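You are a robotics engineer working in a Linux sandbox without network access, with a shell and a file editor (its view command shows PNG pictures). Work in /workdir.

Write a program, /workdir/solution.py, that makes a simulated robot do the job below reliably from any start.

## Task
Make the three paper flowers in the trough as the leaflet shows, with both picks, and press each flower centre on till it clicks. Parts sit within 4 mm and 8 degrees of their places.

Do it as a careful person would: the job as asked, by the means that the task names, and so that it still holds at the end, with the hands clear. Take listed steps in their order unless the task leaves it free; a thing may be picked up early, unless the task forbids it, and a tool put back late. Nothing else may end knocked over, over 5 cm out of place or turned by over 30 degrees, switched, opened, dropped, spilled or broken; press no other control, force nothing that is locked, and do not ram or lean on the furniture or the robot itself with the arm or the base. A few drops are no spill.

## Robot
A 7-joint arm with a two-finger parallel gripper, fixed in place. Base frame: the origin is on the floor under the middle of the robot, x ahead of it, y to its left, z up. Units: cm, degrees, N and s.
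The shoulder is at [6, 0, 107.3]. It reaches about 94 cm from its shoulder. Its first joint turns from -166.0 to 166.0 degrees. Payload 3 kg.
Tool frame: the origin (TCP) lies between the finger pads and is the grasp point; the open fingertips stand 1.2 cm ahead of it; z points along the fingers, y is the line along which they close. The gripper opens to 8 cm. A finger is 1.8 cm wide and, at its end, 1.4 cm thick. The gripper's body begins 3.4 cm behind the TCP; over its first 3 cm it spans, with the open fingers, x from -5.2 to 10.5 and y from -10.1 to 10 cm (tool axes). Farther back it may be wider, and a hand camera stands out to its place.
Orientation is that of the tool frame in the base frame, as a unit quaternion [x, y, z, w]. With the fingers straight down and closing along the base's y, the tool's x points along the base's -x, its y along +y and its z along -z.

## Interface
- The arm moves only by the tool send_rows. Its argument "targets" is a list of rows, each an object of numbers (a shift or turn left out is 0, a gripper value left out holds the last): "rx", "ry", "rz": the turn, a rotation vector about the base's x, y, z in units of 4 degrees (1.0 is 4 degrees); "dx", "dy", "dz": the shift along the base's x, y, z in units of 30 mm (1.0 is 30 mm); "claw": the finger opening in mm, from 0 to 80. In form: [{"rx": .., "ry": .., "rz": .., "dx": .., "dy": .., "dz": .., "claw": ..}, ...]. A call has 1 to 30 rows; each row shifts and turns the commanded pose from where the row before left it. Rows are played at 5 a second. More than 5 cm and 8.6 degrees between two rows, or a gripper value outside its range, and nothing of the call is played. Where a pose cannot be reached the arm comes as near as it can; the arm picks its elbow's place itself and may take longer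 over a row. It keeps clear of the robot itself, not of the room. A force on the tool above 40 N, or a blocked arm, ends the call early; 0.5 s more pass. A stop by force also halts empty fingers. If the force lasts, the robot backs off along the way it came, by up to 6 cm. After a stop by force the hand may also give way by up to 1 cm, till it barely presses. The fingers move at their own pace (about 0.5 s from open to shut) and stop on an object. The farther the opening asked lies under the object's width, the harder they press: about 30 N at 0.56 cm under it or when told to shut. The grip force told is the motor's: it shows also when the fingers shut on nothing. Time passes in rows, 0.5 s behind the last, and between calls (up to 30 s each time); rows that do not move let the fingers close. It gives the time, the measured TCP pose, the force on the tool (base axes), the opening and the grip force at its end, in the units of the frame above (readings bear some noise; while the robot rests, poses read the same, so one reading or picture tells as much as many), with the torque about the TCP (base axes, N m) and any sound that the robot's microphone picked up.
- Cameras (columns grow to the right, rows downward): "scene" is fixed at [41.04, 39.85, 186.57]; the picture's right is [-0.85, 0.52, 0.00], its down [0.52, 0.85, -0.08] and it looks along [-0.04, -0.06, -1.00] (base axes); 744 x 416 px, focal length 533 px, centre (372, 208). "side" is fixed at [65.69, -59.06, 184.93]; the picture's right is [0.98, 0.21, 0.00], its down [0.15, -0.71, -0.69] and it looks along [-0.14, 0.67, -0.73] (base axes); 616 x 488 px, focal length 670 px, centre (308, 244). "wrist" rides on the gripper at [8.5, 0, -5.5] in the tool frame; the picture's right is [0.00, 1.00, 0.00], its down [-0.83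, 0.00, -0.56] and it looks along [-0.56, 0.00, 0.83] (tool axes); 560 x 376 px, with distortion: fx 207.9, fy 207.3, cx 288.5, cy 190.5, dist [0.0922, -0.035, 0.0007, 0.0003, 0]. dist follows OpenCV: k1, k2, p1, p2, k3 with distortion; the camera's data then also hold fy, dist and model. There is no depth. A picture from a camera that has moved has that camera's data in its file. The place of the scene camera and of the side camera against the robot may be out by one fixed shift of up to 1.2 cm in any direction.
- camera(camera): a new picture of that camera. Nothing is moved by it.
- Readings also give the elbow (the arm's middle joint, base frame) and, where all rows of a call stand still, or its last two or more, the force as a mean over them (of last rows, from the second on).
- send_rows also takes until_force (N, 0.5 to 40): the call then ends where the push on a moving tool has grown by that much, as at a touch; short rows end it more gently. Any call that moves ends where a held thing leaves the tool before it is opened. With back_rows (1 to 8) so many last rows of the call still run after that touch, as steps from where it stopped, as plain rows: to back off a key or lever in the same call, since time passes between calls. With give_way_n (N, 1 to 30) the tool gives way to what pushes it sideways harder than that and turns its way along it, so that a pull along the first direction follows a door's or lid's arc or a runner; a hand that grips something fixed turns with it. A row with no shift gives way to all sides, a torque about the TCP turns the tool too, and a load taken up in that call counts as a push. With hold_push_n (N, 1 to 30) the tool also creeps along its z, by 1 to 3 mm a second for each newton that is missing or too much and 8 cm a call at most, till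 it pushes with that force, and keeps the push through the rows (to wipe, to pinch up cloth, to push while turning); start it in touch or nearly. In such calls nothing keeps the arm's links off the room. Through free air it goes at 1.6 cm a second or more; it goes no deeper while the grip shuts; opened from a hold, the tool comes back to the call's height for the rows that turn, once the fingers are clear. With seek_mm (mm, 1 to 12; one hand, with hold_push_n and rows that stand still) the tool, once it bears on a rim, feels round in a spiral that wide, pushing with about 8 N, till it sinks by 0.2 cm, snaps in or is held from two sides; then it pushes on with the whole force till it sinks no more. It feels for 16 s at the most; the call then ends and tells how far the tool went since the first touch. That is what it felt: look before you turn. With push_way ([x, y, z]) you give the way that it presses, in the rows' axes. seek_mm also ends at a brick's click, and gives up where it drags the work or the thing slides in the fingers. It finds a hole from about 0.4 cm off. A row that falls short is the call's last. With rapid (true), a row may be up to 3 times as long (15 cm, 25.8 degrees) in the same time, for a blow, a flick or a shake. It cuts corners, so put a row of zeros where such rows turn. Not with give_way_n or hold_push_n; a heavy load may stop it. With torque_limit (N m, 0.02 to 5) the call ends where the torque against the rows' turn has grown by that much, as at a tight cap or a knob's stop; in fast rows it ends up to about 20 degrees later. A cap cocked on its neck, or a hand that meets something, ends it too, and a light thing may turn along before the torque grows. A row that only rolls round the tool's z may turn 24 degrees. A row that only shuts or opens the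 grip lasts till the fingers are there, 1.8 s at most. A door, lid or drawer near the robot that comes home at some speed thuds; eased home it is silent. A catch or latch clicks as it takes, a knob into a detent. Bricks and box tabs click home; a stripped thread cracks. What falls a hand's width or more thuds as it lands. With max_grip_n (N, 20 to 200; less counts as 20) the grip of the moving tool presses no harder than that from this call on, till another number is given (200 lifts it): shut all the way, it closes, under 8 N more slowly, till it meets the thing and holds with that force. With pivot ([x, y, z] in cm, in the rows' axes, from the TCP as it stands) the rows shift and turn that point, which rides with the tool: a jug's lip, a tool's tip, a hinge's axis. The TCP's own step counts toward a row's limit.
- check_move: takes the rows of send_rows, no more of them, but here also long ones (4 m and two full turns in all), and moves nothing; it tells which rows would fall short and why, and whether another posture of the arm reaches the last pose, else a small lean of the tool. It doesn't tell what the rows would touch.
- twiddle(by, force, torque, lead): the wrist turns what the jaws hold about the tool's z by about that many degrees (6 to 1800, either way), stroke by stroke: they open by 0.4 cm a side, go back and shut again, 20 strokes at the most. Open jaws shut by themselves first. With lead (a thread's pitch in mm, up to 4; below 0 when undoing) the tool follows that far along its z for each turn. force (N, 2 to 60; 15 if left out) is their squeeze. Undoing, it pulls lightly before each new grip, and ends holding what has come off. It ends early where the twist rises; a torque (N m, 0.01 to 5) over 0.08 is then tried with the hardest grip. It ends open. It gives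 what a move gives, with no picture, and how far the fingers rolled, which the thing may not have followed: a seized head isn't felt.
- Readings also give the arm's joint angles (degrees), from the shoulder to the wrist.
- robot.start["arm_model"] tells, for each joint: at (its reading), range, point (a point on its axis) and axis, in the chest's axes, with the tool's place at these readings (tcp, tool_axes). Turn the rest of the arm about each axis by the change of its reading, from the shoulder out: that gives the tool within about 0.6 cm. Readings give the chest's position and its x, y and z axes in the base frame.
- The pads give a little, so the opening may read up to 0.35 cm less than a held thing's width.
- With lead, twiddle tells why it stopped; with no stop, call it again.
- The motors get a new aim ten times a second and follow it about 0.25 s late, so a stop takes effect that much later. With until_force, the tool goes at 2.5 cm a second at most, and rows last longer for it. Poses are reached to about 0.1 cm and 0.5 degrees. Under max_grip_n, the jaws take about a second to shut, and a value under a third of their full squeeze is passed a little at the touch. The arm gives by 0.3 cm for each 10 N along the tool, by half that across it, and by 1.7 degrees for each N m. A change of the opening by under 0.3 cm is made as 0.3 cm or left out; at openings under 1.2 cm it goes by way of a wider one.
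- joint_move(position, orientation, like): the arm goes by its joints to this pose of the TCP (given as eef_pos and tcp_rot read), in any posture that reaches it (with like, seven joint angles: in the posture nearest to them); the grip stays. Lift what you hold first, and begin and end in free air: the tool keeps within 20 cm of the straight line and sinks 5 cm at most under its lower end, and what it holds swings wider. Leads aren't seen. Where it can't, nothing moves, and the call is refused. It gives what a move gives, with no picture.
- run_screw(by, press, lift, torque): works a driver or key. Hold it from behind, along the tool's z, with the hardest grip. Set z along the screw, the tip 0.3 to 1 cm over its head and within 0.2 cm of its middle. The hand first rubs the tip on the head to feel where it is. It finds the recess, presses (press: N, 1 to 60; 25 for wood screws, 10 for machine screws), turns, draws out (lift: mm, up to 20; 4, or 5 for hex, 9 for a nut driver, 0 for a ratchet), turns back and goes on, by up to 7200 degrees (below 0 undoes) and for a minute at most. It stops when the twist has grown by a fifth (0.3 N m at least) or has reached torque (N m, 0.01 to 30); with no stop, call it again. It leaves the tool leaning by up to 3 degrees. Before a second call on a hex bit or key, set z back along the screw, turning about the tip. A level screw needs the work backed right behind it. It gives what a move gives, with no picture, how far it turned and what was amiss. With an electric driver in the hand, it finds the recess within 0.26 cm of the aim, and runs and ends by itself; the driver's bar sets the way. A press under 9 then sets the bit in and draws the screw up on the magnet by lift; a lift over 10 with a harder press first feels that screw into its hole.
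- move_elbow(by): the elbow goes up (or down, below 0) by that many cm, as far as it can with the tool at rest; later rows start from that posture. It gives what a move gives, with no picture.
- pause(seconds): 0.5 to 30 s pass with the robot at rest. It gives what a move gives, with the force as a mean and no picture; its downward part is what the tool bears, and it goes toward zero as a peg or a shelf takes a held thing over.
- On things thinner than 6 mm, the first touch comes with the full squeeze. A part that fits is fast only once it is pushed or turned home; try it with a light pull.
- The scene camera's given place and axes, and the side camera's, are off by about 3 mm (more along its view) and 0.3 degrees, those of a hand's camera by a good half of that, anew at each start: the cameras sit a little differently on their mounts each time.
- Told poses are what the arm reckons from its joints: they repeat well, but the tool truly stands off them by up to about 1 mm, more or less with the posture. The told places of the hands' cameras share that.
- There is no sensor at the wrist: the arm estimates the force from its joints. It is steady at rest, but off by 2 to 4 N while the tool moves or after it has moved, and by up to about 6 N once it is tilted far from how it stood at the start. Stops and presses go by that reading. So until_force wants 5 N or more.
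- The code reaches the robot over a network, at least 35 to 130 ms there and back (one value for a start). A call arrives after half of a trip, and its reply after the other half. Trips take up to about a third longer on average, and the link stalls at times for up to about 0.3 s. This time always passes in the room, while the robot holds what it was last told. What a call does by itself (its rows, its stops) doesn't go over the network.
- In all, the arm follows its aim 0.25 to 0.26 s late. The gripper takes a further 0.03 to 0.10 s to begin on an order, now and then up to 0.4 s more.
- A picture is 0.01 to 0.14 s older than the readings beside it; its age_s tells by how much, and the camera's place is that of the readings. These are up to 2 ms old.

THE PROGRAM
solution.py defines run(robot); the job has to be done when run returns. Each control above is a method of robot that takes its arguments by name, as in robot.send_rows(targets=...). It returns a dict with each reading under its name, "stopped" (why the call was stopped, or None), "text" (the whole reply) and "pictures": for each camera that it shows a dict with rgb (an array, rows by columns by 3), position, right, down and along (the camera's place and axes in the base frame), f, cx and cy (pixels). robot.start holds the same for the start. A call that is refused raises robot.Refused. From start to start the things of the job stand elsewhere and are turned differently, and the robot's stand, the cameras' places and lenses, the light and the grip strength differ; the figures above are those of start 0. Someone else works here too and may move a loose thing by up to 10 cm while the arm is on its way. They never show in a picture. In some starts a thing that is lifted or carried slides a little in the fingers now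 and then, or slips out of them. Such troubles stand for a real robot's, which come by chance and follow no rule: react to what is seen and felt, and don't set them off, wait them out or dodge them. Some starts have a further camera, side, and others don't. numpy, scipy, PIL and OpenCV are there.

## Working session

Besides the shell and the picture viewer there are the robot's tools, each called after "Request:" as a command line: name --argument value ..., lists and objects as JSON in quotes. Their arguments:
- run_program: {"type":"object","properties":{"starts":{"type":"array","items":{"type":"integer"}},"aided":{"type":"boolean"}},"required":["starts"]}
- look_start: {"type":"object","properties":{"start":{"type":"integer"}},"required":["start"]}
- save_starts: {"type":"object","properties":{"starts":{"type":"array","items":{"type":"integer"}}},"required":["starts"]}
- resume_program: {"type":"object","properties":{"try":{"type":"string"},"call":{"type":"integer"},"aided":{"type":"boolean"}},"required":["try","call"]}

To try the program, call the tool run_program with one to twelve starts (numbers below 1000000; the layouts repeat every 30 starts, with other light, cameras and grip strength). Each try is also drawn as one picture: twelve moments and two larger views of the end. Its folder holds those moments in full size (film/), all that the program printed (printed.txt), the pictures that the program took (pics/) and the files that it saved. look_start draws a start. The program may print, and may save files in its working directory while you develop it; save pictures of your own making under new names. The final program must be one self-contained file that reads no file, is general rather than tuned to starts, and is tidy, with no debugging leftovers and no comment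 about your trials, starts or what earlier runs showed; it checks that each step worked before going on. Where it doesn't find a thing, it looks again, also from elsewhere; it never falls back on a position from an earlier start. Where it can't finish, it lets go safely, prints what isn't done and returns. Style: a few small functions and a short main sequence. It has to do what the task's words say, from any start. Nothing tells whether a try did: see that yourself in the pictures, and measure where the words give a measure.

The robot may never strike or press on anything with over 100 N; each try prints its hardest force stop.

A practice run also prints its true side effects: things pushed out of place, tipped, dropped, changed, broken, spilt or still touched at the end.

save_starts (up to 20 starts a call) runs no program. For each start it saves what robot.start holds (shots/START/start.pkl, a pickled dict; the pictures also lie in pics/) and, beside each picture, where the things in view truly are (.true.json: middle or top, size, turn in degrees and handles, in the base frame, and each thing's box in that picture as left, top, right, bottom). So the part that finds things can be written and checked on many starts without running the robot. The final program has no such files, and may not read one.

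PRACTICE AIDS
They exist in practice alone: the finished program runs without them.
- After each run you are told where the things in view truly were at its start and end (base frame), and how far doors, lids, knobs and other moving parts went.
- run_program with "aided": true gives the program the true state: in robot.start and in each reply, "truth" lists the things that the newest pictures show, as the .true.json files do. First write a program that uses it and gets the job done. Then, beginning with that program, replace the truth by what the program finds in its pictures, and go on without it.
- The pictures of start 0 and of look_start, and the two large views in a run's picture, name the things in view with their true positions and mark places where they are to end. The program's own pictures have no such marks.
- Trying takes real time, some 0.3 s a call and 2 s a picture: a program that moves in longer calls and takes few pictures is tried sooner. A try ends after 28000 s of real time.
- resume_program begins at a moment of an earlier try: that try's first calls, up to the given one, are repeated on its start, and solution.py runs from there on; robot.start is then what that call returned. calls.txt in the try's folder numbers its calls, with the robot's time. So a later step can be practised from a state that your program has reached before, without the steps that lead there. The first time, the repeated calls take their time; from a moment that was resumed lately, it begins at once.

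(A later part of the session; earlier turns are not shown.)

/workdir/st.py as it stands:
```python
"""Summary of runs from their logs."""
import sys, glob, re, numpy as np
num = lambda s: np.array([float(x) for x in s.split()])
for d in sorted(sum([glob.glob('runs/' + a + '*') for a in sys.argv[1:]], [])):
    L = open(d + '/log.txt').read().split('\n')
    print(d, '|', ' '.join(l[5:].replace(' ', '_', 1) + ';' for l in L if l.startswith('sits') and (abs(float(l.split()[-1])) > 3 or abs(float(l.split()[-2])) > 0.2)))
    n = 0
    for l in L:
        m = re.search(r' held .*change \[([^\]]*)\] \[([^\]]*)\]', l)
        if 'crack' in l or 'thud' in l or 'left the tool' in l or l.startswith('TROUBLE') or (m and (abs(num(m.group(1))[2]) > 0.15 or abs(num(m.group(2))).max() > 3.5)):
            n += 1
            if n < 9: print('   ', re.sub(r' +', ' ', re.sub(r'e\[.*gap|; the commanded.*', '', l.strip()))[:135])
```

Request:
run_program --starts '[62,64,65,66,67,68,82,83,84,85,86,87]' --aided true

```text
start 62: the program ran to its end; ended at 587 s after 423 calls; force stops 0; side effects: none; picture: runs/038_start62/film.png
truly, at the start (base frame, cm): flower trough middle [46.3, 40.2, 77.4], turned 167.0 degrees; short stem middle [73.3, 25.0, 79.9], turned -50.0 degrees; leaf pair middle [25.3, 50.4, 76.7], turned -51.0 degrees; large petal ring middle [30.5, 69.2, 76.9], turned -41.0 degrees; small petal ring middle [30.9, 56.8, 76.8], turned -41.0 degrees; long stem middle [77.5, 20.0, 81.4], turned -50.0 degrees; leaf pair middle [18.9, 56.0, 76.7], turned -36.0 degrees; large petal ring middle [24.1, 74.8, 76.9], turned -41.0 degrees; small petal ring middle [24.5, 62.4, 76.8], turned -41.0 degrees; medium stem middle [69.1, 30.0, 80.6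], turned -50.0 degrees; leaf pair middle [12.5, 61.6, 76.7], turned -21.0 degrees; large petal ring middle [36.9, 63.5, 76.9], turned -41.0 degrees; small petal ring middle [18.2, 68.0, 76.8], turned -41.0 degrees; heart pick middle [68.7, 16.5, 78.3], turned -50.0 degrees; butterfly pick middle [63.9, 22.2, 78.3], turned -50.0 degrees; flower centre middle [75.1, 12.7, 76.3], turned 161.0 degrees
truly, at the end (base frame, cm): flower trough middle [46.3, 40.2, 77.4], turned 167.0 degrees; short stem middle [53.4, 38.0, 81.5], turned -73.0 degrees; leaf pair middle [53.4, 38.0, 81.5], turned 6.0 degrees; large petal ring middle [30.5, 69.3, 76.9], turned -41.0 degrees; small petal ring middle [31.0, 57.0, 76.8], turned -41.0 degrees; long stem middle [46.1, 39.6, 83.0], turned -13.0 degrees; leaf pair middle [24.1, 52.2, 75.9], turned -134.0 degrees; large petal ring middle [24.1, 74.9, 76.9], turned -41.0 degrees; small petal ring middle [24.6, 62.6, 76.8], turned -41.0 degrees; medium stem middle [38.8, 41.3, 82.2], turned 4.0 degrees; leaf pair middle [46.1, 39.6, 81.5], turned -173.0 degrees; large petal ring middle [37.0, 63.7, 76.9], turned -41.0 degrees; small petal ring middle [18.3, 68.1, 76.8], turned -41.0 degrees; heart pick middle [50.4, 41.3, 79.9], turned -13.0 degrees; butterfly pick middle [43.0, 43.0, 79.9], turned -13.0 degrees; flower centre middle [75.1, 12.7, 76.3], turned 161.0 degrees
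Trying again: the green leaves is not in the hand
Trying again: the hand met something
Trying again: the hand met something
Trying again: the hand met something
Trying again: the hand met something
Trying again: the hand met something
Trying again: the hand met something
Trying again: the hand met something
Trying again: the hand met something
Not done (the green leaves could not be set): green leaves, pink ring, yellow ring, blue ring, white ring, orange ring, purple ring, yellow centre, brown centre, cream centre
calls 423 pics 117 cpu 24 done 7

start 64: the program ran to its end; ended at 1050 s after 731 calls; force stops 0; side effects: none; picture: runs/038_start64/film.png
truly, at the start (base frame, cm): flower trough middle [51.1, 31.4, 77.4], turned 161.0 degrees; short stem middle [82.5, 19.7, 79.9], turned -44.0 degrees; leaf pair middle [28.3, 45.5, 76.7], turned -60.0 degrees; large petal ring middle [36.1, 63.3, 76.9], turned -50.0 degrees; small petal ring middle [34.8, 51.0, 76.8], turned -50.0 degrees; long stem middle [87.2, 15.2, 81.4], turned -44.0 degrees; leaf pair middle [22.8, 51.9, 76.7], turned -45.0 degrees; large petal ring middle [30.6, 69.7, 76.9], turned -50.0 degrees; small petal ring middle [29.3, 57.4, 76.8], turned -50.0 degrees; medium stem middle [77.9, 24.2, 80.6], turned -44.0 degrees; leaf pair middle [17.3, 58.4, 76.7], turned -30.0 degrees; large petal ring middle [41.7, 56.7, 76.9], turned -50.0 degrees; small petal ring middle [23.8, 63.9, 76.8], turned -50.0 degrees; heart pick middle [78.8, 10.8, 78.3], turned -44.0 degrees; butterfly pick middle [73.4, 16.0, 78.3], turned -44.0 degrees; flower centre middle [77.9, 5.3, 76.3], turned 41.0 degrees
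truly, at the end (base frame, cm): flower trough middle [51.1, 31.4, 77.4], turned 161.0 degrees; short stem middle [58.0, 28.3, 81.5], turned 94.0 degrees; leaf pair middle [58.0, 28.3, 81.5], turned 1.0 degrees; large petal ring middle [58.0, 28.3, 83.9], turned -139.0 degrees; small petal ring middle [58.0, 28.3, 84.7], turned -19.0 degrees; long stem middle [50.9, 30.8, 83.0], turned -15.0 degrees; leaf pair middle [50.9, 30.8, 81.5], turned -179.0 degrees; large petal ring middle [50.9, 30.8, 86.9], turned -90.0 degrees; small petal ring middle [50.9, 30.9, 87.7], turned -108.0 degrees; medium stem middle [43.8, 33.3, 82.2], turned 11.0 degrees; leaf pair middle [43.8, 33.3, 81.5], turned -179.0 degrees; large petal ring middle [43.9, 33.3, 85.4], turned 17.0 degrees; small petal ring middle [43.8, 33.3, 86.2], turned -56.0 degrees; heart pick middle [55.3, 32.0, 79.9], turned -19.0 degrees; butterfly pick middle [48.2, 34.5, 79.9], turned -19.0 degrees; flower centre middle [58.0, 28.3, 85.9], turned 36.0 degrees
calls 731 pics 199 cpu 72 done 17

start 65: the program ran to its end; ended at 921 s after 708 calls; force stops 0; side effects: none; picture: runs/038_start65/film.png
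truly, at the start (base frame, cm): flower trough middle [46.4, 41.6, 77.4], turned 22.0 degrees; short stem middle [77.4, 29.1, 79.9], turned -48.0 degrees; leaf pair middle [25.1, 57.6, 76.7], turned -57.0 degrees; large petal ring middle [32.1, 75.8, 76.9], turned -47.0 degrees; small petal ring middle [31.3, 63.4, 76.8], turned -47.0 degrees; long stem middle [81.8, 24.3, 81.4], turned -48.0 degrees; leaf pair middle [19.3, 63.9, 76.7], turned -42.0 degrees; large petal ring middle [26.4, 82.0, 76.9], turned -47.0 degrees; small petal ring middle [25.5, 69.7, 76.8], turned -47.0 degrees; medium stem middle [73.1, 33.9, 80.6], turned -48.0 degrees; leaf pair middle [13.5, 70.1, 76.7], turned -27.0 degrees; large petal ring middle [38.0, 69.5, 76.9], turned -47.0 degrees; small petal ring middle [19.8, 75.8, 76.8], turned -47.0 degrees; heart pick middle [73.1, 20.5, 78.3], turned -48.0 degrees; butterfly pick middle [68.0, 26.1, 78.3], turned -48.0 degrees; flower centre middle [76.0, 23.5, 76.3], turned 110.0 degrees
truly, at the end (base frame, cm): flower trough middle [46.4, 41.6, 77.4], turned 22.0 degrees; short stem middle [39.2, 39.3, 81.5], turned -83.0 degrees; leaf pair middle [39.3, 39.3, 81.5], turned -138.0 degrees; large petal ring middle [39.3, 39.4, 83.9], turned -98.0 degrees; small petal ring middle [39.2, 39.3, 84.7], turned -98.0 degrees; long stem middle [46.2, 42.2, 83.0], turned -24.0 degrees; leaf pair middle [46.2, 42.1, 81.5], turned -138.0 degrees; large petal ring middle [46.2, 42.2, 86.9], turned -51.0 degrees; small petal ring middle [46.2, 42.2, 87.7], turned -111.0 degrees; medium stem middle [53.1, 45.0, 82.2], turned -42.0 degrees; leaf pair middle [53.1, 45.0, 81.5], turned -137.0 degrees; large petal ring middle [53.1, 45.0, 85.4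], turned -121.0 degrees; small petal ring middle [53.1, 45.0, 86.2], turned -121.0 degrees; heart pick middle [43.7, 38.3, 79.9], turned 22.0 degrees; butterfly pick middle [50.6, 41.2, 79.9], turned 22.0 degrees; flower centre middle [39.2, 39.3, 85.9], turned 147.0 degrees
calls 708 pics 195 cpu 75 done 17

start 66: the program ran to its end; ended at 2371 s after 1369 calls; force stops 0; side effects: flowers eye on the floor; picture: runs/038_start66/film.png
truly, at the start (base frame, cm): flower trough middle [45.9, 35.0, 77.4], turned -126.0 degrees; short stem middle [73.6, 26.2, 79.9], turned -45.0 degrees; leaf pair middle [26.5, 47.8, 76.7], turned -58.0 degrees; large petal ring middle [33.8, 65.9, 76.9], turned -48.0 degrees; small petal ring middle [32.8, 53.5, 76.8], turned -48.0 degrees; long stem middle [78.2, 21.6, 81.4], turned -45.0 degrees; leaf pair middle [20.8, 54.2, 76.7], turned -43.0 degrees; large petal ring middle [28.1, 72.2, 76.9], turned -48.0 degrees; small petal ring middle [27.1, 59.9, 76.8], turned -48.0 degrees; medium stem middle [69.0, 30.8, 80.6], turned -45.0 degrees; leaf pair middle [15.1, 60.5, 76.7], turned -28.0 degrees; large petal ring middle [39.6, 59.5, 76.9], turned -48.0 degrees; small petal ring middle [21.5, 66.1, 76.8], turned -48.0 degrees; heart pick middle [69.7, 17.4, 78.3], turned -45.0 degrees; butterfly pick middle [64.4, 22.7, 78.3], turned -45.0 degrees; flower centre middle [81.4, 14.9, 76.3], turned -170.0 degrees
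truly, at the end (base frame, cm): flower trough middle [45.9, 35.0, 77.4], turned -126.0 degrees; short stem middle [50.8, 40.7, 81.5], turned -22.0 degrees; leaf pair middle [50.7, 40.7, 81.5], turned -107.0 degrees; large petal ring middle [50.8, 40.7, 83.9], turned -127.0 degrees; small petal ring middle [50.8, 40.8, 84.7], turned -66.0 degrees; long stem middle [46.4, 34.6, 83.0], turned -21.0 degrees; leaf pair middle [41.9, 28.6, 81.5], turned -106.0 degrees; large petal ring middle [46.4, 34.5, 86.9], turned -125.0 degrees; small petal ring middle [46.4, 34.5, 87.7], turned -80.0 degrees; medium stem middle [41.9, 28.6, 82.2], turned -37.0 degrees; leaf pair middle [46.4, 34.7, 81.6], turned -106.0 degrees; large petal ring middle [41.9, 28.6, 85.4], turned -126.0 degrees; small petal ring middle [41.9, 28.6, 86.2], turned -127.0 degrees; heart pick middle [46.5, 39.2, 79.9], turned 54.0 degrees; butterfly pick middle [42.0, 33.2, 79.9], turned 54.0 degrees; flower centre middle [50.8, 40.7, 85.9], turned -135.0 degrees
Trying again: the brown centre did not go in
Trying again: no room to take the cream centre
Trying again: no room to take the cream centre
Trying again: no room to take the cream centre
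Trying again: no room to take the cream centre
Trying again: no room to take the cream centre
Trying again: no room to take the cream centre
Trying again: no room to take the cream centre
Trying again: no room to take the cream centre
Not done (the cream centre could not be set): cream centre
calls 1369 pics 445 cpu 342 done 16

start 67: the program ran to its end; ended at 856 s after 667 calls; force stops 0; side effects: none; picture: runs/038_start67/film.png
truly, at the start (base frame, cm): flower trough middle [45.6, 47.0, 77.4], turned -130.0 degrees; short stem middle [68.5, 31.0, 79.9], turned -34.0 degrees; leaf pair middle [21.3, 56.7, 76.7], turned -55.0 degrees; large petal ring middle [27.7, 75.1, 76.9], turned -45.0 degrees; small petal ring middle [27.3, 62.8, 76.8], turned -45.0 degrees; long stem middle [73.9, 27.3, 81.4], turned -34.0 degrees; leaf pair middle [15.3, 62.7, 76.7], turned -40.0 degrees; large petal ring middle [21.6, 81.1, 76.9], turned -45.0 degrees; small petal ring middle [21.3, 68.8, 76.8], turned -45.0 degrees; medium stem middle [63.1, 34.6, 80.6], turned -34.0 degrees; leaf pair middle [9.3, 68.8, 76.7], turned -25.0 degrees; large petal ring middle [33.7, 69.1, 76.9], turned -45.0 degrees; small petal ring middle [15.3, 74.7, 76.8], turned -45.0 degrees; heart pick middle [66.4, 21.5, 78.3], turned -34.0 degrees; butterfly pick middle [60.1, 25.7, 78.3], turned -34.0 degrees; flower centre middle [71.4, 15.2, 76.3], turned -67.0 degrees
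truly, at the end (base frame, cm): flower trough middle [45.6, 47.0, 77.4], turned -130.0 degrees; short stem middle [50.9, 52.3, 81.5], turned -11.0 degrees; leaf pair middle [50.8, 52.3, 81.5], turned -110.0 degrees; large petal ring middle [50.9, 52.3, 83.9], turned -129.0 degrees; small petal ring middle [50.9, 52.3, 84.7], turned -72.0 degrees; long stem middle [46.0, 46.6, 83.0], turned -10.0 degrees; leaf pair middle [46.1, 46.6, 81.5], turned -111.0 degrees; large petal ring middle [46.0, 46.6, 86.9], turned -22.0 degrees; small petal ring middle [46.0, 46.6, 87.7], turned -85.0 degrees; medium stem middle [41.1, 40.9, 82.2], turned -40.0 degrees; leaf pair middle [41.1, 40.9, 81.5], turned -110.0 degrees; large petal ring middle [41.1, 40.8, 85.4], turned -128.0 degrees; small petal ring middle [41.2, 40.9, 86.2], turned -59.0 degrees; heart pick middle [46.5, 51.1, 79.9], turned 49.0 degrees; butterfly pick middle [41.6, 45.4, 79.9], turned 49.0 degrees; flower centre middle [50.9, 52.3, 85.9], turned -78.0 degrees
calls 667 pics 180 cpu 65 done 17

start 68: the program ran to its end; ended at 1044 s after 814 calls; force stops 0; side effects: none; picture: runs/038_start68/film.png
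truly, at the start (base frame, cm): flower trough middle [46.5, 32.7, 77.4], turned -154.0 degrees; short stem middle [69.2, 23.0, 79.9], turned -44.0 degrees; leaf pair middle [23.4, 43.3, 76.7], turned -61.0 degrees; large petal ring middle [31.5, 61.0, 76.9], turned -51.0 degrees; small petal ring middle [30.0, 48.7, 76.8], turned -51.0 degrees; long stem middle [73.9, 18.5, 81.4], turned -44.0 degrees; leaf pair middle [18.0, 49.8, 76.7], turned -46.0 degrees; large petal ring middle [26.1, 67.5, 76.9], turned -51.0 degrees; small petal ring middle [24.6, 55.2, 76.8], turned -51.0 degrees; medium stem middle [64.6, 27.6, 80.6], turned -44.0 degrees; leaf pair middle [12.6, 56.4, 76.7], turned -31.0 degrees; large petal ring middle [37.0, 54.3, 76.9], turned -51.0 degrees; small petal ring middle [19.2, 61.8, 76.8], turned -51.0 degrees; heart pick middle [65.5, 14.1, 78.3], turned -44.0 degrees; butterfly pick middle [60.1, 19.3, 78.3], turned -44.0 degrees; flower centre middle [75.6, 22.7, 76.3], turned -177.0 degrees
truly, at the end (base frame, cm): flower trough middle [46.5, 32.7, 77.4], turned -154.0 degrees; short stem middle [53.5, 35.4, 81.5], turned -43.0 degrees; leaf pair middle [53.5, 35.4, 81.5], turned -134.0 degrees; large petal ring middle [53.6, 35.4, 83.9], turned -153.0 degrees; small petal ring middle [53.6, 35.5, 84.7], turned -93.0 degrees; long stem middle [46.8, 32.2, 83.0], turned -9.0 degrees; leaf pair middle [40.0, 28.9, 81.5], turned -134.0 degrees; large petal ring middle [46.8, 32.2, 86.9], turned -82.0 degrees; small petal ring middle [46.8, 32.2, 87.7], turned -109.0 degrees; medium stem middle [40.0, 28.9, 82.2], turned -22.0 degrees; leaf pair middle [46.8, 32.2, 81.5], turned -135.0 degrees; large petal ring middle [40.0, 28.9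, 85.4], turned -155.0 degrees; small petal ring middle [40.1, 28.9, 86.2], turned -82.0 degrees; heart pick middle [49.1, 36.1, 79.9], turned 25.0 degrees; butterfly pick middle [42.3, 32.9, 79.9], turned 26.0 degrees; flower centre middle [53.5, 35.4, 85.9], turned -150.0 degrees
Trying again: the place of the cream centre was lost from sight
Trying again: the place of the cream centre was lost from sight
Trying again: the place of the cream centre was not seen
Trying again: the place of the cream centre was lost from sight
Trying again: the place of the cream centre was lost from sight
Trying again: the place of the cream centre was lost from sight
Trying again: the place of the cream centre was lost from sight
Trying again: the place of the cream centre was lost from sight
Trying again: the place of the cream centre was lost from sight
Not done (the cream centre could not be set): cream centre
calls 814 pics 235 cpu 82 done 16

start 82: the program ran to its end; ended at 871 s after 648 calls; force stops 0; side effects: none; picture: runs/038_start82/film.png
truly, at the start (base frame, cm): flower trough middle [47.6, 36.0, 77.4], turned 57.0 degrees; short stem middle [67.0, 26.5, 79.9], turned -42.0 degrees; leaf pair middle [18.9, 49.5, 76.7], turned -57.0 degrees; large petal ring middle [25.9, 67.7, 76.9], turned -47.0 degrees; small petal ring middle [25.1, 55.3, 76.8], turned -47.0 degrees; long stem middle [71.8, 22.2, 81.4], turned -42.0 degrees; leaf pair middle [13.1, 55.7, 76.7], turned -42.0 degrees; large petal ring middle [20.1, 73.9, 76.9], turned -47.0 degrees; small petal ring middle [19.3, 61.5, 76.8], turned -47.0 degrees; medium stem middle [62.1, 30.8, 80.6], turned -42.0 degrees; leaf pair middle [7.3, 61.9, 76.7], turned -27.0 degrees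; large petal ring middle [31.7, 61.4, 76.9], turned -47.0 degrees; small petal ring middle [13.5, 67.7, 76.8], turned -47.0 degrees; heart pick middle [63.5, 17.5, 78.3], turned -42.0 degrees; butterfly pick middle [58.0, 22.5, 78.3], turned -42.0 degrees; flower centre middle [67.2, 12.2, 76.3], turned -132.0 degrees
truly, at the end (base frame, cm): flower trough middle [47.6, 36.0, 77.4], turned 57.0 degrees; short stem middle [43.1, 30.0, 81.5], turned -49.0 degrees; leaf pair middle [43.1, 30.0, 81.5], turned -102.0 degrees; large petal ring middle [43.0, 30.0, 83.9], turned -61.0 degrees; small petal ring middle [43.1, 30.0, 84.7], turned -63.0 degrees; long stem middle [47.1, 36.3, 83.0], turned -17.0 degrees; leaf pair middle [47.1, 36.3, 81.5], turned -102.0 degrees; large petal ring middle [47.1, 36.3, 86.9], turned -122.0 degrees; small petal ring middle [47.1, 36.3, 87.7], turned -76.0 degrees; medium stem middle [51.2, 42.6, 82.2], turned -18.0 degrees; leaf pair middle [51.2, 42.6, 81.5], turned -103.0 degrees; large petal ring middle [51.2, 42.5, 85.4], turned -85.0 degrees; small petal ring middle [51.2, 42.6, 86.2], turned -86.0 degrees; heart pick middle [47.3, 31.8, 79.9], turned 57.0 degrees; butterfly pick middle [51.3, 38.1, 79.9], turned 57.0 degrees; flower centre middle [43.1, 30.0, 85.9], turned -147.0 degrees
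calls 648 pics 177 cpu 66 done 17

start 83: the program ran to its end; ended at 859 s after 648 calls; force stops 0; side effects: none; picture: runs/038_start83/film.png
truly, at the start (base frame, cm): flower trough middle [55.7, 35.9, 77.4], turned 149.0 degrees; short stem middle [82.4, 20.0, 79.9], turned -43.0 degrees; leaf pair middle [30.8, 45.4, 76.7], turned -52.0 degrees; large petal ring middle [36.2, 64.1, 76.9], turned -42.0 degrees; small petal ring middle [36.5, 51.7, 76.8], turned -42.0 degrees; long stem middle [87.2, 15.6, 81.4], turned -43.0 degrees; leaf pair middle [24.5, 51.1, 76.7], turned -37.0 degrees; large petal ring middle [29.8, 69.8, 76.9], turned -42.0 degrees; small petal ring middle [30.2, 57.4, 76.8], turned -42.0 degrees; medium stem middle [77.7, 24.4, 80.6], turned -43.0 degrees; leaf pair middle [18.1, 56.7, 76.7], turned -22.0 degrees; large petal ring middle [42.6, 58.3, 76.9], turned -42.0 degrees; small petal ring middle [23.9, 63.0, 76.8], turned -42.0 degrees; heart pick middle [78.9, 11.0, 78.3], turned -43.0 degrees; butterfly pick middle [73.4, 16.0, 78.3], turned -43.0 degrees; flower centre middle [74.1, 9.0, 76.3], turned 23.0 degrees
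truly, at the end (base frame, cm): flower trough middle [55.7, 35.9, 77.4], turned 149.0 degrees; short stem middle [61.8, 31.6, 81.5], turned 74.0 degrees; leaf pair middle [55.4, 35.4, 81.5], turned 170.0 degrees; large petal ring middle [61.8, 31.6, 83.9], turned -29.0 degrees; small petal ring middle [61.8, 31.5, 84.7], turned -31.0 degrees; long stem middle [55.4, 35.4, 83.0], turned -14.0 degrees; leaf pair middle [61.8, 31.6, 81.5], turned -8.0 degrees; large petal ring middle [55.4, 35.4, 86.9], turned -66.0 degrees; small petal ring middle [55.4, 35.4, 87.7], turned -74.0 degrees; medium stem middle [48.9, 39.2, 82.2], turned 0.0 degrees; leaf pair middle [48.9, 39.2, 81.5], turned 169.0 degrees; large petal ring middle [49.0, 39.2, 85.4], turned 4.0 degrees; small petal ring middle [49.0, 39.1, 86.2], turned -67.0 degrees; heart pick middle [59.9, 35.7, 79.9], turned -31.0 degrees; butterfly pick middle [53.5, 39.5, 79.9], turned -31.0 degrees; flower centre middle [61.8, 31.6, 85.9], turned 50.0 degrees
calls 648 pics 176 cpu 66 done 17

start 84: the program ran to its end; ended at 945 s after 839 calls; force stops 0; side effects: flowers outer broken; picture: runs/038_start84/film.png
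truly, at the start (base frame, cm): flower trough middle [60.8, 48.8, 77.4], turned -74.0 degrees; short stem middle [83.5, 31.4, 79.9], turned -42.0 degrees; leaf pair middle [37.6, 53.0, 76.7], turned -50.0 degrees; large petal ring middle [42.4, 71.9, 76.9], turned -40.0 degrees; small petal ring middle [43.1, 59.5, 76.8], turned -40.0 degrees; long stem middle [88.3, 27.0, 81.4], turned -42.0 degrees; leaf pair middle [31.1, 58.5, 76.7], turned -35.0 degrees; large petal ring middle [35.9, 77.4, 76.9], turned -40.0 degrees; small petal ring middle [36.6, 65.0, 76.8], turned -40.0 degrees; medium stem middle [78.7, 35.8, 80.6], turned -42.0 degrees; leaf pair middle [24.6, 64.0, 76.7], turned -20.0 degrees; large petal ring middle [48.9, 66.3, 76.9], turned -40.0 degrees; small petal ring middle [30.1, 70.5, 76.8], turned -40.0 degrees; heart pick middle [80.0, 22.4, 78.3], turned -42.0 degrees; butterfly pick middle [74.5, 27.4, 78.3], turned -42.0 degrees; flower centre middle [65.7, 17.2, 76.3], turned -179.0 degrees
truly, at the end (base frame, cm): flower trough middle [60.8, 48.8, 77.4], turned -74.0 degrees; short stem middle [59.3, 56.2, 81.5], turned 17.0 degrees; leaf pair middle [61.4, 49.0, 81.5], turned -54.0 degrees; large petal ring middle [59.3, 56.2, 83.9], turned -13.0 degrees; small petal ring middle [59.3, 56.2, 84.7], turned -74.0 degrees; long stem middle [61.4, 49.0, 83.0], turned 12.0 degrees; leaf pair middle [59.3, 56.2, 81.5], turned -56.0 degrees; large petal ring middle [61.4, 48.9, 86.9], turned -36.0 degrees; small petal ring middle [61.4, 49.0, 87.7], turned -72.0 degrees; medium stem middle [63.5, 41.8, 82.2], turned 1.0 degrees; leaf pair middle [63.5, 41.8, 81.5], turned -53.0 degrees; large petal ring middle [63.6, 41.7, 85.4],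 turned -1.0 degrees; small petal ring middle [63.6, 41.8, 86.2], turned -73.0 degrees; heart pick middle [57.8, 51.9, 79.9], turned -75.0 degrees; butterfly pick middle [59.9, 44.6, 79.9], turned -74.0 degrees; flower centre middle [59.3, 56.2, 85.9], turned -160.0 degrees
Trying again: the blue ring is not in the hand
Trying again: the blue ring did not go on
calls 839 pics 196 cpu 76 done 17

start 85: the program ran to its end; ended at 919 s after 774 calls; force stops 0; side effects: none; picture: runs/038_start85/film.png
truly, at the start (base frame, cm): flower trough middle [60.6, 45.5, 77.4], turned 63.0 degrees; short stem middle [83.4, 28.5, 79.9], turned -46.0 degrees; leaf pair middle [39.9, 50.4, 76.7], turned -57.0 degrees; large petal ring middle [46.8, 68.6, 76.9], turned -47.0 degrees; small petal ring middle [46.0, 56.2, 76.8], turned -47.0 degrees; long stem middle [88.0, 23.9, 81.4], turned -46.0 degrees; leaf pair middle [34.0, 56.6, 76.7], turned -42.0 degrees; large petal ring middle [40.9, 74.7, 76.9], turned -47.0 degrees; small petal ring middle [40.2, 62.4, 76.8], turned -47.0 degrees; medium stem middle [78.9, 33.2, 80.6], turned -46.0 degrees; leaf pair middle [28.2, 62.7, 76.7], turned -27.0 degrees; large petal ring middle [52.7, 62.3, 76.9], turned -47.0 degrees; small petal ring middle [34.4, 68.5, 76.8], turned -47.0 degrees; heart pick middle [79.4, 19.7, 78.3], turned -46.0 degrees; butterfly pick middle [74.2, 25.1, 78.3], turned -46.0 degrees; flower centre middle [82.4, 15.2, 76.3], turned 178.0 degrees
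truly, at the end (base frame, cm): flower trough middle [60.6, 45.5, 77.4], turned 63.0 degrees; short stem middle [56.6, 39.1, 81.5], turned 1.0 degrees; leaf pair middle [60.0, 45.8, 81.5], turned -97.0 degrees; large petal ring middle [56.7, 39.2, 83.9], turned -116.0 degrees; small petal ring middle [56.7, 39.1, 84.7], turned -57.0 degrees; long stem middle [60.0, 45.8, 83.0], turned 18.0 degrees; leaf pair middle [56.6, 39.1, 81.5], turned -97.0 degrees; large petal ring middle [60.0, 45.8, 86.9], turned -43.0 degrees; small petal ring middle [60.0, 45.8, 87.7], turned -71.0 degrees; medium stem middle [63.4, 52.5, 82.2], turned -15.0 degrees; leaf pair middle [63.4, 52.5, 81.5], turned -97.0 degrees; large petal ring middle [63.5, 52.4, 85.4], turned -81.0 degrees; small petal ring middle [63.4, 52.5, 86.2], turned -153.0 degrees; heart pick middle [60.6, 41.3, 79.9], turned 63.0 degrees; butterfly pick middle [64.0, 48.0, 79.9], turned 63.0 degrees; flower centre middle [56.6, 39.1, 85.9], turned 123.0 degrees
Trying again: no room to place the purple ring
Trying again: no room to place the purple ring
Trying again: no room to place the purple ring
Trying again: no room to place the purple ring
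calls 774 pics 184 cpu 77 done 17

start 86: the program ran to its end; ended at 916 s after 694 calls; force stops 0; side effects: none; picture: runs/038_start86/film.png
truly, at the start (base frame, cm): flower trough middle [59.1, 41.0, 77.4], turned -151.0 degrees; short stem middle [81.3, 27.7, 79.9], turned -47.0 degrees; leaf pair middle [33.3, 47.1, 76.7], turned -58.0 degrees; large petal ring middle [40.6, 65.1, 76.9], turned -48.0 degrees; small petal ring middle [39.6, 52.8, 76.8], turned -48.0 degrees; long stem middle [85.7, 22.9, 81.4], turned -47.0 degrees; leaf pair middle [27.6, 53.4, 76.7], turned -43.0 degrees; large petal ring middle [35.0, 71.4, 76.9], turned -48.0 degrees; small petal ring middle [33.9, 59.1, 76.8], turned -48.0 degrees; medium stem middle [76.9, 32.5, 80.6], turned -47.0 degrees; leaf pair middle [21.9, 59.8, 76.7], turned -28.0 degrees; large petal ring middle [46.4, 58.7, 76.9], turned -48.0 degrees; small petal ring middle [28.3, 65.4, 76.8], turned -48.0 degrees; heart pick middle [77.1, 19.0, 78.3], turned -47.0 degrees; butterfly pick middle [72.0, 24.5, 78.3], turned -47.0 degrees; flower centre middle [76.6, 10.6, 76.3], turned -112.0 degrees
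truly, at the end (base frame, cm): flower trough middle [59.1, 41.0, 77.4], turned -151.0 degrees; short stem middle [65.9, 44.1, 81.5], turned -106.0 degrees; leaf pair middle [65.9, 44.1, 81.5], turned -130.0 degrees; large petal ring middle [65.9, 44.1, 83.9], turned -150.0 degrees; small petal ring middle [65.9, 44.2, 84.7], turned -90.0 degrees; long stem middle [59.4, 40.4, 83.0], turned -1.0 degrees; leaf pair middle [59.4, 40.4, 81.5], turned -131.0 degrees; large petal ring middle [59.4, 40.4, 86.9], turned -77.0 degrees; small petal ring middle [59.4, 40.5, 87.7], turned -59.0 degrees; medium stem middle [52.8, 36.7, 82.2], turned -16.0 degrees; leaf pair middle [52.8, 36.7, 81.5], turned -130.0 degrees; large petal ring middle [52.8, 36.7, 85.4], turned -151.0 degrees; small petal ring middle [52.9, 36.7, 86.2], turned -78.0 degrees; heart pick middle [61.4, 44.6, 79.9], turned 29.0 degrees; butterfly pick middle [54.8, 40.8, 79.9], turned 29.0 degrees; flower centre middle [65.9, 44.1, 85.9], turned -87.0 degrees
Trying again: the brown centre did not go in
Trying again: the cream centre did not go in
calls 694 pics 193 cpu 66 done 17

start 87: the program ran to its end; ended at 1101 s after 661 calls; force stops 0; side effects: none; picture: runs/038_start87/film.png
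truly, at the start (base frame, cm): flower trough middle [52.9, 36.3, 77.4], turned 6.0 degrees; short stem middle [81.0, 21.8, 79.9], turned -43.0 degrees; leaf pair middle [31.8, 43.1, 76.7], turned -53.0 degrees; large petal ring middle [37.5, 61.6, 76.9], turned -43.0 degrees; small petal ring middle [37.6, 49.3, 76.8], turned -43.0 degrees; long stem middle [85.7, 17.3, 81.4], turned -43.0 degrees; leaf pair middle [25.6, 48.9, 76.7], turned -38.0 degrees; large petal ring middle [31.3, 67.4, 76.9], turned -43.0 degrees; small petal ring middle [31.4, 55.1, 76.8], turned -43.0 degrees; medium stem middle [76.3, 26.2, 80.6], turned -43.0 degrees; leaf pair middle [19.4, 54.7, 76.7], turned -23.0 degrees; large petal ring middle [43.8, 55.8, 76.9], turned -43.0 degrees; small petal ring middle [25.3, 60.8, 76.8], turned -43.0 degrees; heart pick middle [77.4, 12.8, 78.3], turned -43.0 degrees; butterfly pick middle [71.9, 18.0, 78.3], turned -43.0 degrees; flower centre middle [65.9, 6.4, 76.3], turned -88.0 degrees
truly, at the end (base frame, cm): flower trough middle [52.9, 36.3, 77.4], turned 6.0 degrees; short stem middle [45.4, 36.1, 81.5], turned 66.0 degrees; leaf pair middle [45.4, 36.1, 81.5], turned -153.0 degrees; large petal ring middle [37.5, 61.6, 76.9], turned -43.0 degrees; small petal ring middle [37.6, 49.3, 76.8], turned -43.0 degrees; long stem middle [52.8, 36.9, 83.0], turned -16.0 degrees; leaf pair middle [52.8, 36.9, 81.5], turned -154.0 degrees; large petal ring middle [31.3, 67.4, 76.9], turned -43.0 degrees; small petal ring middle [31.4, 55.1, 76.8], turned -43.0 degrees; medium stem middle [60.3, 37.7, 82.2], turned -54.0 degrees; leaf pair middle [60.3, 37.8, 81.5], turned -148.0 degrees; large petal ring middle [43.8, 55.8, 76.9],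 turned -43.0 degrees; small petal ring middle [25.3, 60.8, 76.8], turned -43.0 degrees; heart pick middle [49.4, 33.9, 79.9], turned 6.0 degrees; butterfly pick middle [56.9, 34.7, 79.9], turned 6.0 degrees; flower centre middle [65.9, 6.4, 76.3], turned -88.0 degrees
Trying again: the green leaves is not in its place
Trying again: no room to take the green leaves
Trying again: no room to take the green leaves
Trying again: no room to take the green leaves
Trying again: no room to take the green leaves
Trying again: no room to take the green leaves
Trying again: no room to take the green leaves
Trying again: no room to take the green leaves
Trying again: no room to take the green leaves
Not done (the green leaves could not be set): green leaves, pink ring, yellow ring, blue ring, white ring, orange ring, purple ring, yellow centre, brown centre, cream centre
calls 661 pics 247 cpu 44 done 7
```

```bash
cd /workdir; python3 st.py 038 | cut -c1-140; for d in runs/038_*; do echo -n "$d: "; grep -E "heard: snap" $d/log.txt | sed -E 's/.*F\[[^,]*, [^,]*, ([^]]*)\].*/\1/' | cut -c1-28 | tr '\n' ' '; echo; done
```

```text
runs/038_start62 | 
    #248 t330 n28 [25.42 49.55 91.85] h101 0.66 0.1 heard: thud stopped in row 11: the held thing left the tool
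    TROUBLE the green leaves is not in the hand
    TROUBLE the hand met something
    TROUBLE the hand met something
    TROUBLE the hand met something
    TROUBLE the hand met something
    TROUBLE the hand met something
    TROUBLE the hand met something
runs/038_start64 | green_leaves 0.05 -7.5; green_leaves -0.02 9.2;
runs/038_start65 | green_leaves 0.0 3.8; pink_ring -0.21 -0.0; white_ring -0.29 -0.1;
runs/038_start66 | 
    p9 held red pick 0.97 [0.04 0.63 5.3 ] change [-0.05 0.63 -0.17] [-7.25 -0.49 0.88] | err [-0.09 0.13 0.02] yaw -1.7 true tilt 8
    p155 held brown centre 0.98 [-0.04 -0.03 2.15] change [ 0. -0.03 0.26] [0.6 0.01 0.09]
    TROUBLE the brown centre did not go in
    #626 t834 n10 [79.33 20.47 91.73] h45 0.39 0.0 heard: thud, thud, thud, thud stopped in row 4: the held thing left the tool
    #627 t836 n7 [65.72 7.37 91.72] h48 0.39 0.1 heard: thud
    TROUBLE no room to take the cream centre
    TROUBLE no room to take the cream centre
    TROUBLE no room to take the cream centre
runs/038_start67 | green_leaves 0.04 14.0;
    p64 held green leaves 0.90 [0.14 0.03 1.27] change [ 0.01 0.03 -0.02] [ 0.4 1.23 -6.65] | err [-0.06 -0.03 0.14] yaw -0.8 true tilt 1
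runs/038_start68 | green_leaves 0.14 7.7; green_leaves 0.29 -10.9; green_leaves -0.07 3.9; blue_ring -0.22 -0.8;
    #362 t462 n1 [26.1 67.59 77.56] h112 5.45 0.5 stopped in row 1: the held thing left the tool
    #404 t513 n1 [36.98 54.5 77.59] h112 5.22 0.2 stopped in row 1: the held thing left the tool
    TROUBLE the place of the cream centre was lost from sight
    TROUBLE the place of the cream centre was lost from sight
    TROUBLE the place of the cream centre was not seen
    TROUBLE the place of the cream centre was lost from sight
    TROUBLE the place of the cream centre was lost from sight
    TROUBLE the place of the cream centre was lost from sight
runs/038_start82 | 
runs/038_start83 | green_leaves 0.01 11.9;
runs/038_start84 | green_leaves -0.05 -6.2; green_leaves -0.06 3.8; blue_ring -0.21 3.1; white_ring -0.23 0.3;
    #426 t480 n1 [48.98 66.41 77.68] h50 5.1 0.1 heard: crack
    TROUBLE the blue ring is not in the hand
    p120 held blue ring 0.78 [ 0.13 -0.13 1.03] change [-0.09 -0.04 -0.23] [ 1.24 -7.29 -1.45] | err [-0.17 0.36 -0.08] yaw -2.5 true tilt 
    TROUBLE the blue ring did not go on
runs/038_start85 | green_leaves -0.05 3.2;
    TROUBLE no room to place the purple ring
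    TROUBLE no room to place the purple ring
    TROUBLE no room to place the purple ring
    TROUBLE no room to place the purple ring
runs/038_start86 | pink_ring -0.26 -0.1;
    TROUBLE the brown centre did not go in
    TROUBLE the cream centre did not go in
runs/038_start87 | green_leaves 0.05 5.6;
    TROUBLE the green leaves is not in its place
    TROUBLE no room to take the green leaves
    TROUBLE no room to take the green leaves
    TROUBLE no room to take the green leaves
    TROUBLE no room to take the green leaves
    TROUBLE no room to take the green leaves
    TROUBLE no room to take the green leaves
    TROUBLE no room to take the green leaves
runs/038_start62: 
runs/038_start64: 10.2 21.6 16.8 
runs/038_start65: 10.1 20.1 20.8 
runs/038_start66: 13.8 7.5 
runs/038_start67: 14.7 10.1 10.5 
runs/038_start68: 25.8 16.9 
runs/038_start82: 19.0 16.2 12.8 
runs/038_start83: 17.8 22.9 17.6 
runs/038_start84: 17.1 19.2 9.6 
runs/038_start85: 6.0 18.1 11.1 
runs/038_start86: 11.4 14.7 11.5 
runs/038_start87: 
```

```bash
cd /workdir; grep -m1 -B14 -A3 "is not in its place" runs/038_start87/log.txt | cut -c1-150; echo; grep -m1 -B14 -A2 "lost from sight" runs/038_start68/log.txt | cut -c1-150
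```

```text
    #267 t354 n9 [60.37 37.8  89.7 ] h26 e[ 0.03 -0.04 -0.02] F[0.2, -2.4, 0.8] gap 1.33 20.0
 p70 held green leaves 0.90 [-0.06 -0.01  1.25] change [-0.    0.01  0.  ] [-0.05 -0.11 -0.21] | err [-0.09 -0.05  0.07] yaw 0.4 true tilt 2
 p70 base trough 0.86 [52.92 36.27 75.07] yaw 6.6 tilt 0.1 | err [ 0.02 -0.04  0.09] yaw 0.6 true tilt 0
 p70 stem light brown stem 0.85 [60.3  37.73 77.17] yaw 6.6 tilt 0.1 | err [0.01 0.03 0.12] yaw -0.0 true tilt 0
miss [ 0.   -0.01 -0.02] [ 0.09 -0.17  0.23]
    #269 t357 n14 [60.43 37.81 86.14] h26 e[0. 0. 0.] F[-0.6, -0.5, 3.7] gap 1.33 19.9 stopped in row 10: the force on the tool changed by as much as 
    #270 t358 n1 [60.4  37.81 86.31] h26 e[-0.03  0.   -0.03] F[-0.2, 0.0, 2.7] gap 1.33 19.6
    #271 t359 n1 [60.4  37.81 86.31] h26 e[-0.03  0.   -0.03] F[-0.2, 0.0, 2.6] gap 2.22 0.1
    #272 t361 n4 [60.4  37.76 89.31] h26 e[-0.03 -0.05 -0.03] F[-0.3, -1.2, 2.3] gap 2.22 0.1
    #273 t361 n1 [60.39 37.76 91.66] h26 e[-0.04 -0.05 -0.04] F[-0.2, -1.2, 1.5] gap 2.22 0.0
    #274 t363 n3 [58.49 36.53 92.98] h35 e[-0.11 -0.02 -0.02] F[0.1, -0.8, 1.3] gap 7.99 0.1
 p71 base trough 0.97 [52.89 36.26 75.08] yaw 6.6 tilt 0.1 | err [-0.01 -0.04  0.09] yaw 0.6 true tilt 0
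 p71 stem light brown stem 0.84 [60.27 37.71 77.18] yaw 6.6 tilt 0.6 | err [0.02 0.03 0.13] yaw 0.0 true tilt 0
 p71 check green leaves 0.42 [60.3  37.74 81.2 ] yaw 31.8 tilt 0.5 | err [ 0.01 -0.05  0.17] yaw -0.2 true tilt 0
TROUBLE the green leaves is not in its place
    #276 t364 n2 [58.57 36.53 94.53] h35 e[-0.03 -0.02  0.03] F[0.8, -2.4, 2.0] gap 7.99 0.1
    #277 t366 n8 [57.26 37.72 95.01] h-0 e[-0.07 -0.02  0.01] F[-0.5, -1.4, 1.8] gap 7.99 0.1
    #279 t370 n15 [59.21 34.96 94.96] h70 e[-0.07  0.02 -0.04] F[0.4, -0.9, 2.2] gap 7.99 0.1

 p185 rest cream centre 0.28 [0.22 0.01 1.83] change [ 0.26  0.01 -0.  ] 
    #686 t905 n4 [63.57 10.81 80.33] h48 e[-0.06 -0.04 -0.03] F[0.2, 0.7, 0.2] gap 1.5 31.4
    #687 t907 n4 [63.58 10.82 92.32] h48 e[-0.05 -0.03 -0.01] F[0.2, -0.2, -1.2] gap 1.5 32.5
    #688 t910 n12 [33.99 29.25 92.3 ] h86 e[-0.01 -0.07 -0.03] F[0.2, 0.1, 0.2] gap 1.5 31.9
    #689 t911 n1 [34.   29.24 92.29] h86 e[ 0.   -0.08 -0.02] F[0.1, 0.1, 0.3] gap 1.5 32.2
 p186 held cream centre 0.73 [-0.04  0.02  1.86] change [-0.    0.02  0.03] [-0.27  0.   -0.09] 
 p186 base trough 0.90 [46.61 32.74 75.02] yaw -154.2 tilt 0.1 | err [0.11 0.04 0.04] yaw -0.2 true tilt 0
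 p186 stem light brown stem 0.39 [40.11 28.94 77.12] yaw -154.2 tilt 1.7 | err [-0.04  0.02  0.07] yaw 0.0 true tilt 0
    #691 t912 n2 [39.82 28.82 92.32] h86 e[ 0.01 -0.03 -0.04] F[-1.1, 1.0, 2.1] gap 1.5 31.4
    #692 t913 n1 [39.82 28.85 90.26] h86 e[ 0.01 -0.   -0.02] F[0.5, -1.5, 0.3] gap 1.5 31.5
    #693 t915 n9 [39.79 28.87 90.3 ] h86 e[-0.02  0.02  0.02] F[-0.1, 0.5, 2.7] gap 1.5 32.4
 p187 held cream centre 0.82 [-0.04 -0.01  1.86] change [-0.   -0.03  0.  ] [ 0.49 -0.    0.11] 
 p187 base trough 0.90 [46.5  32.69 75.05] yaw -154.3 tilt 0.1 | err [ 0.   -0.01  0.07] yaw -0.3 true tilt 0
 p187 stem light brown stem 0.21 [40.   28.89 77.15] yaw -154.3 tilt 0.2 | err [ 0.02 -0.    0.1 ] yaw 0.0 true tilt 0
TROUBLE the place of the cream centre was lost from sight
 p188 held cream centre 0.82 [-0.04 -0.01  1.85] change [ 0.    0.   -0.01] [-0.01  0.   -0.07] 
    #696 t917 n3 [39.76 28.82 94.46] h86 e[-0.05 -0.03 -0.04] F[-1.1, 2.1, 1.1] gap 1.5 32.1
```

```bash
cd /workdir; cat > tmp/crop.py <<'EOF'
import sys
from PIL import Image
# usage: crop.py file:x0,y0,x1,y1 ...
ims=[]
for a in sys.argv[1:]:
    f,_,b=a.partition(':'); im=Image.open(f if f.startswith(('/','tmp')) else 'runs/'+f).convert('RGB')
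    if b: im=im.crop(tuple(map(int,b.split(','))))
    k=min(560/im.width,480/im.height); ims.append(im.resize((int(im.width*k),int(im.height*k)),Image.LANCZOS))
W=2 if len(ims)>1 else 1; H=max(i.height for i in ims)
o=Image.new('RGB',(560*W,H*((len(ims)+W-1)//W)))
for k,i in enumerate(ims): o.paste(i,(560*(k%W),H*(k//W)))
o.save('tmp/v.png')
EOF
python3 tmp/crop.py 038_start87/d071_check_green_leaves.jpg:380,150,780,480 038_start68/d187_place.jpg:380,250,780,580 038_start68/d186_place.jpg:300,200,800,600 038_start68/d185_held.jpg:380,350,780,680 2>/dev/null || python3 tmp/crop.py 038_start87/d071_check_green_leaves.jpg:380,150,780,480 038_start68/d187_place.jpg:380,250,780,580 038_start68/d186_place.jpg:300,200,900,600 
```

```text
(no output)
```

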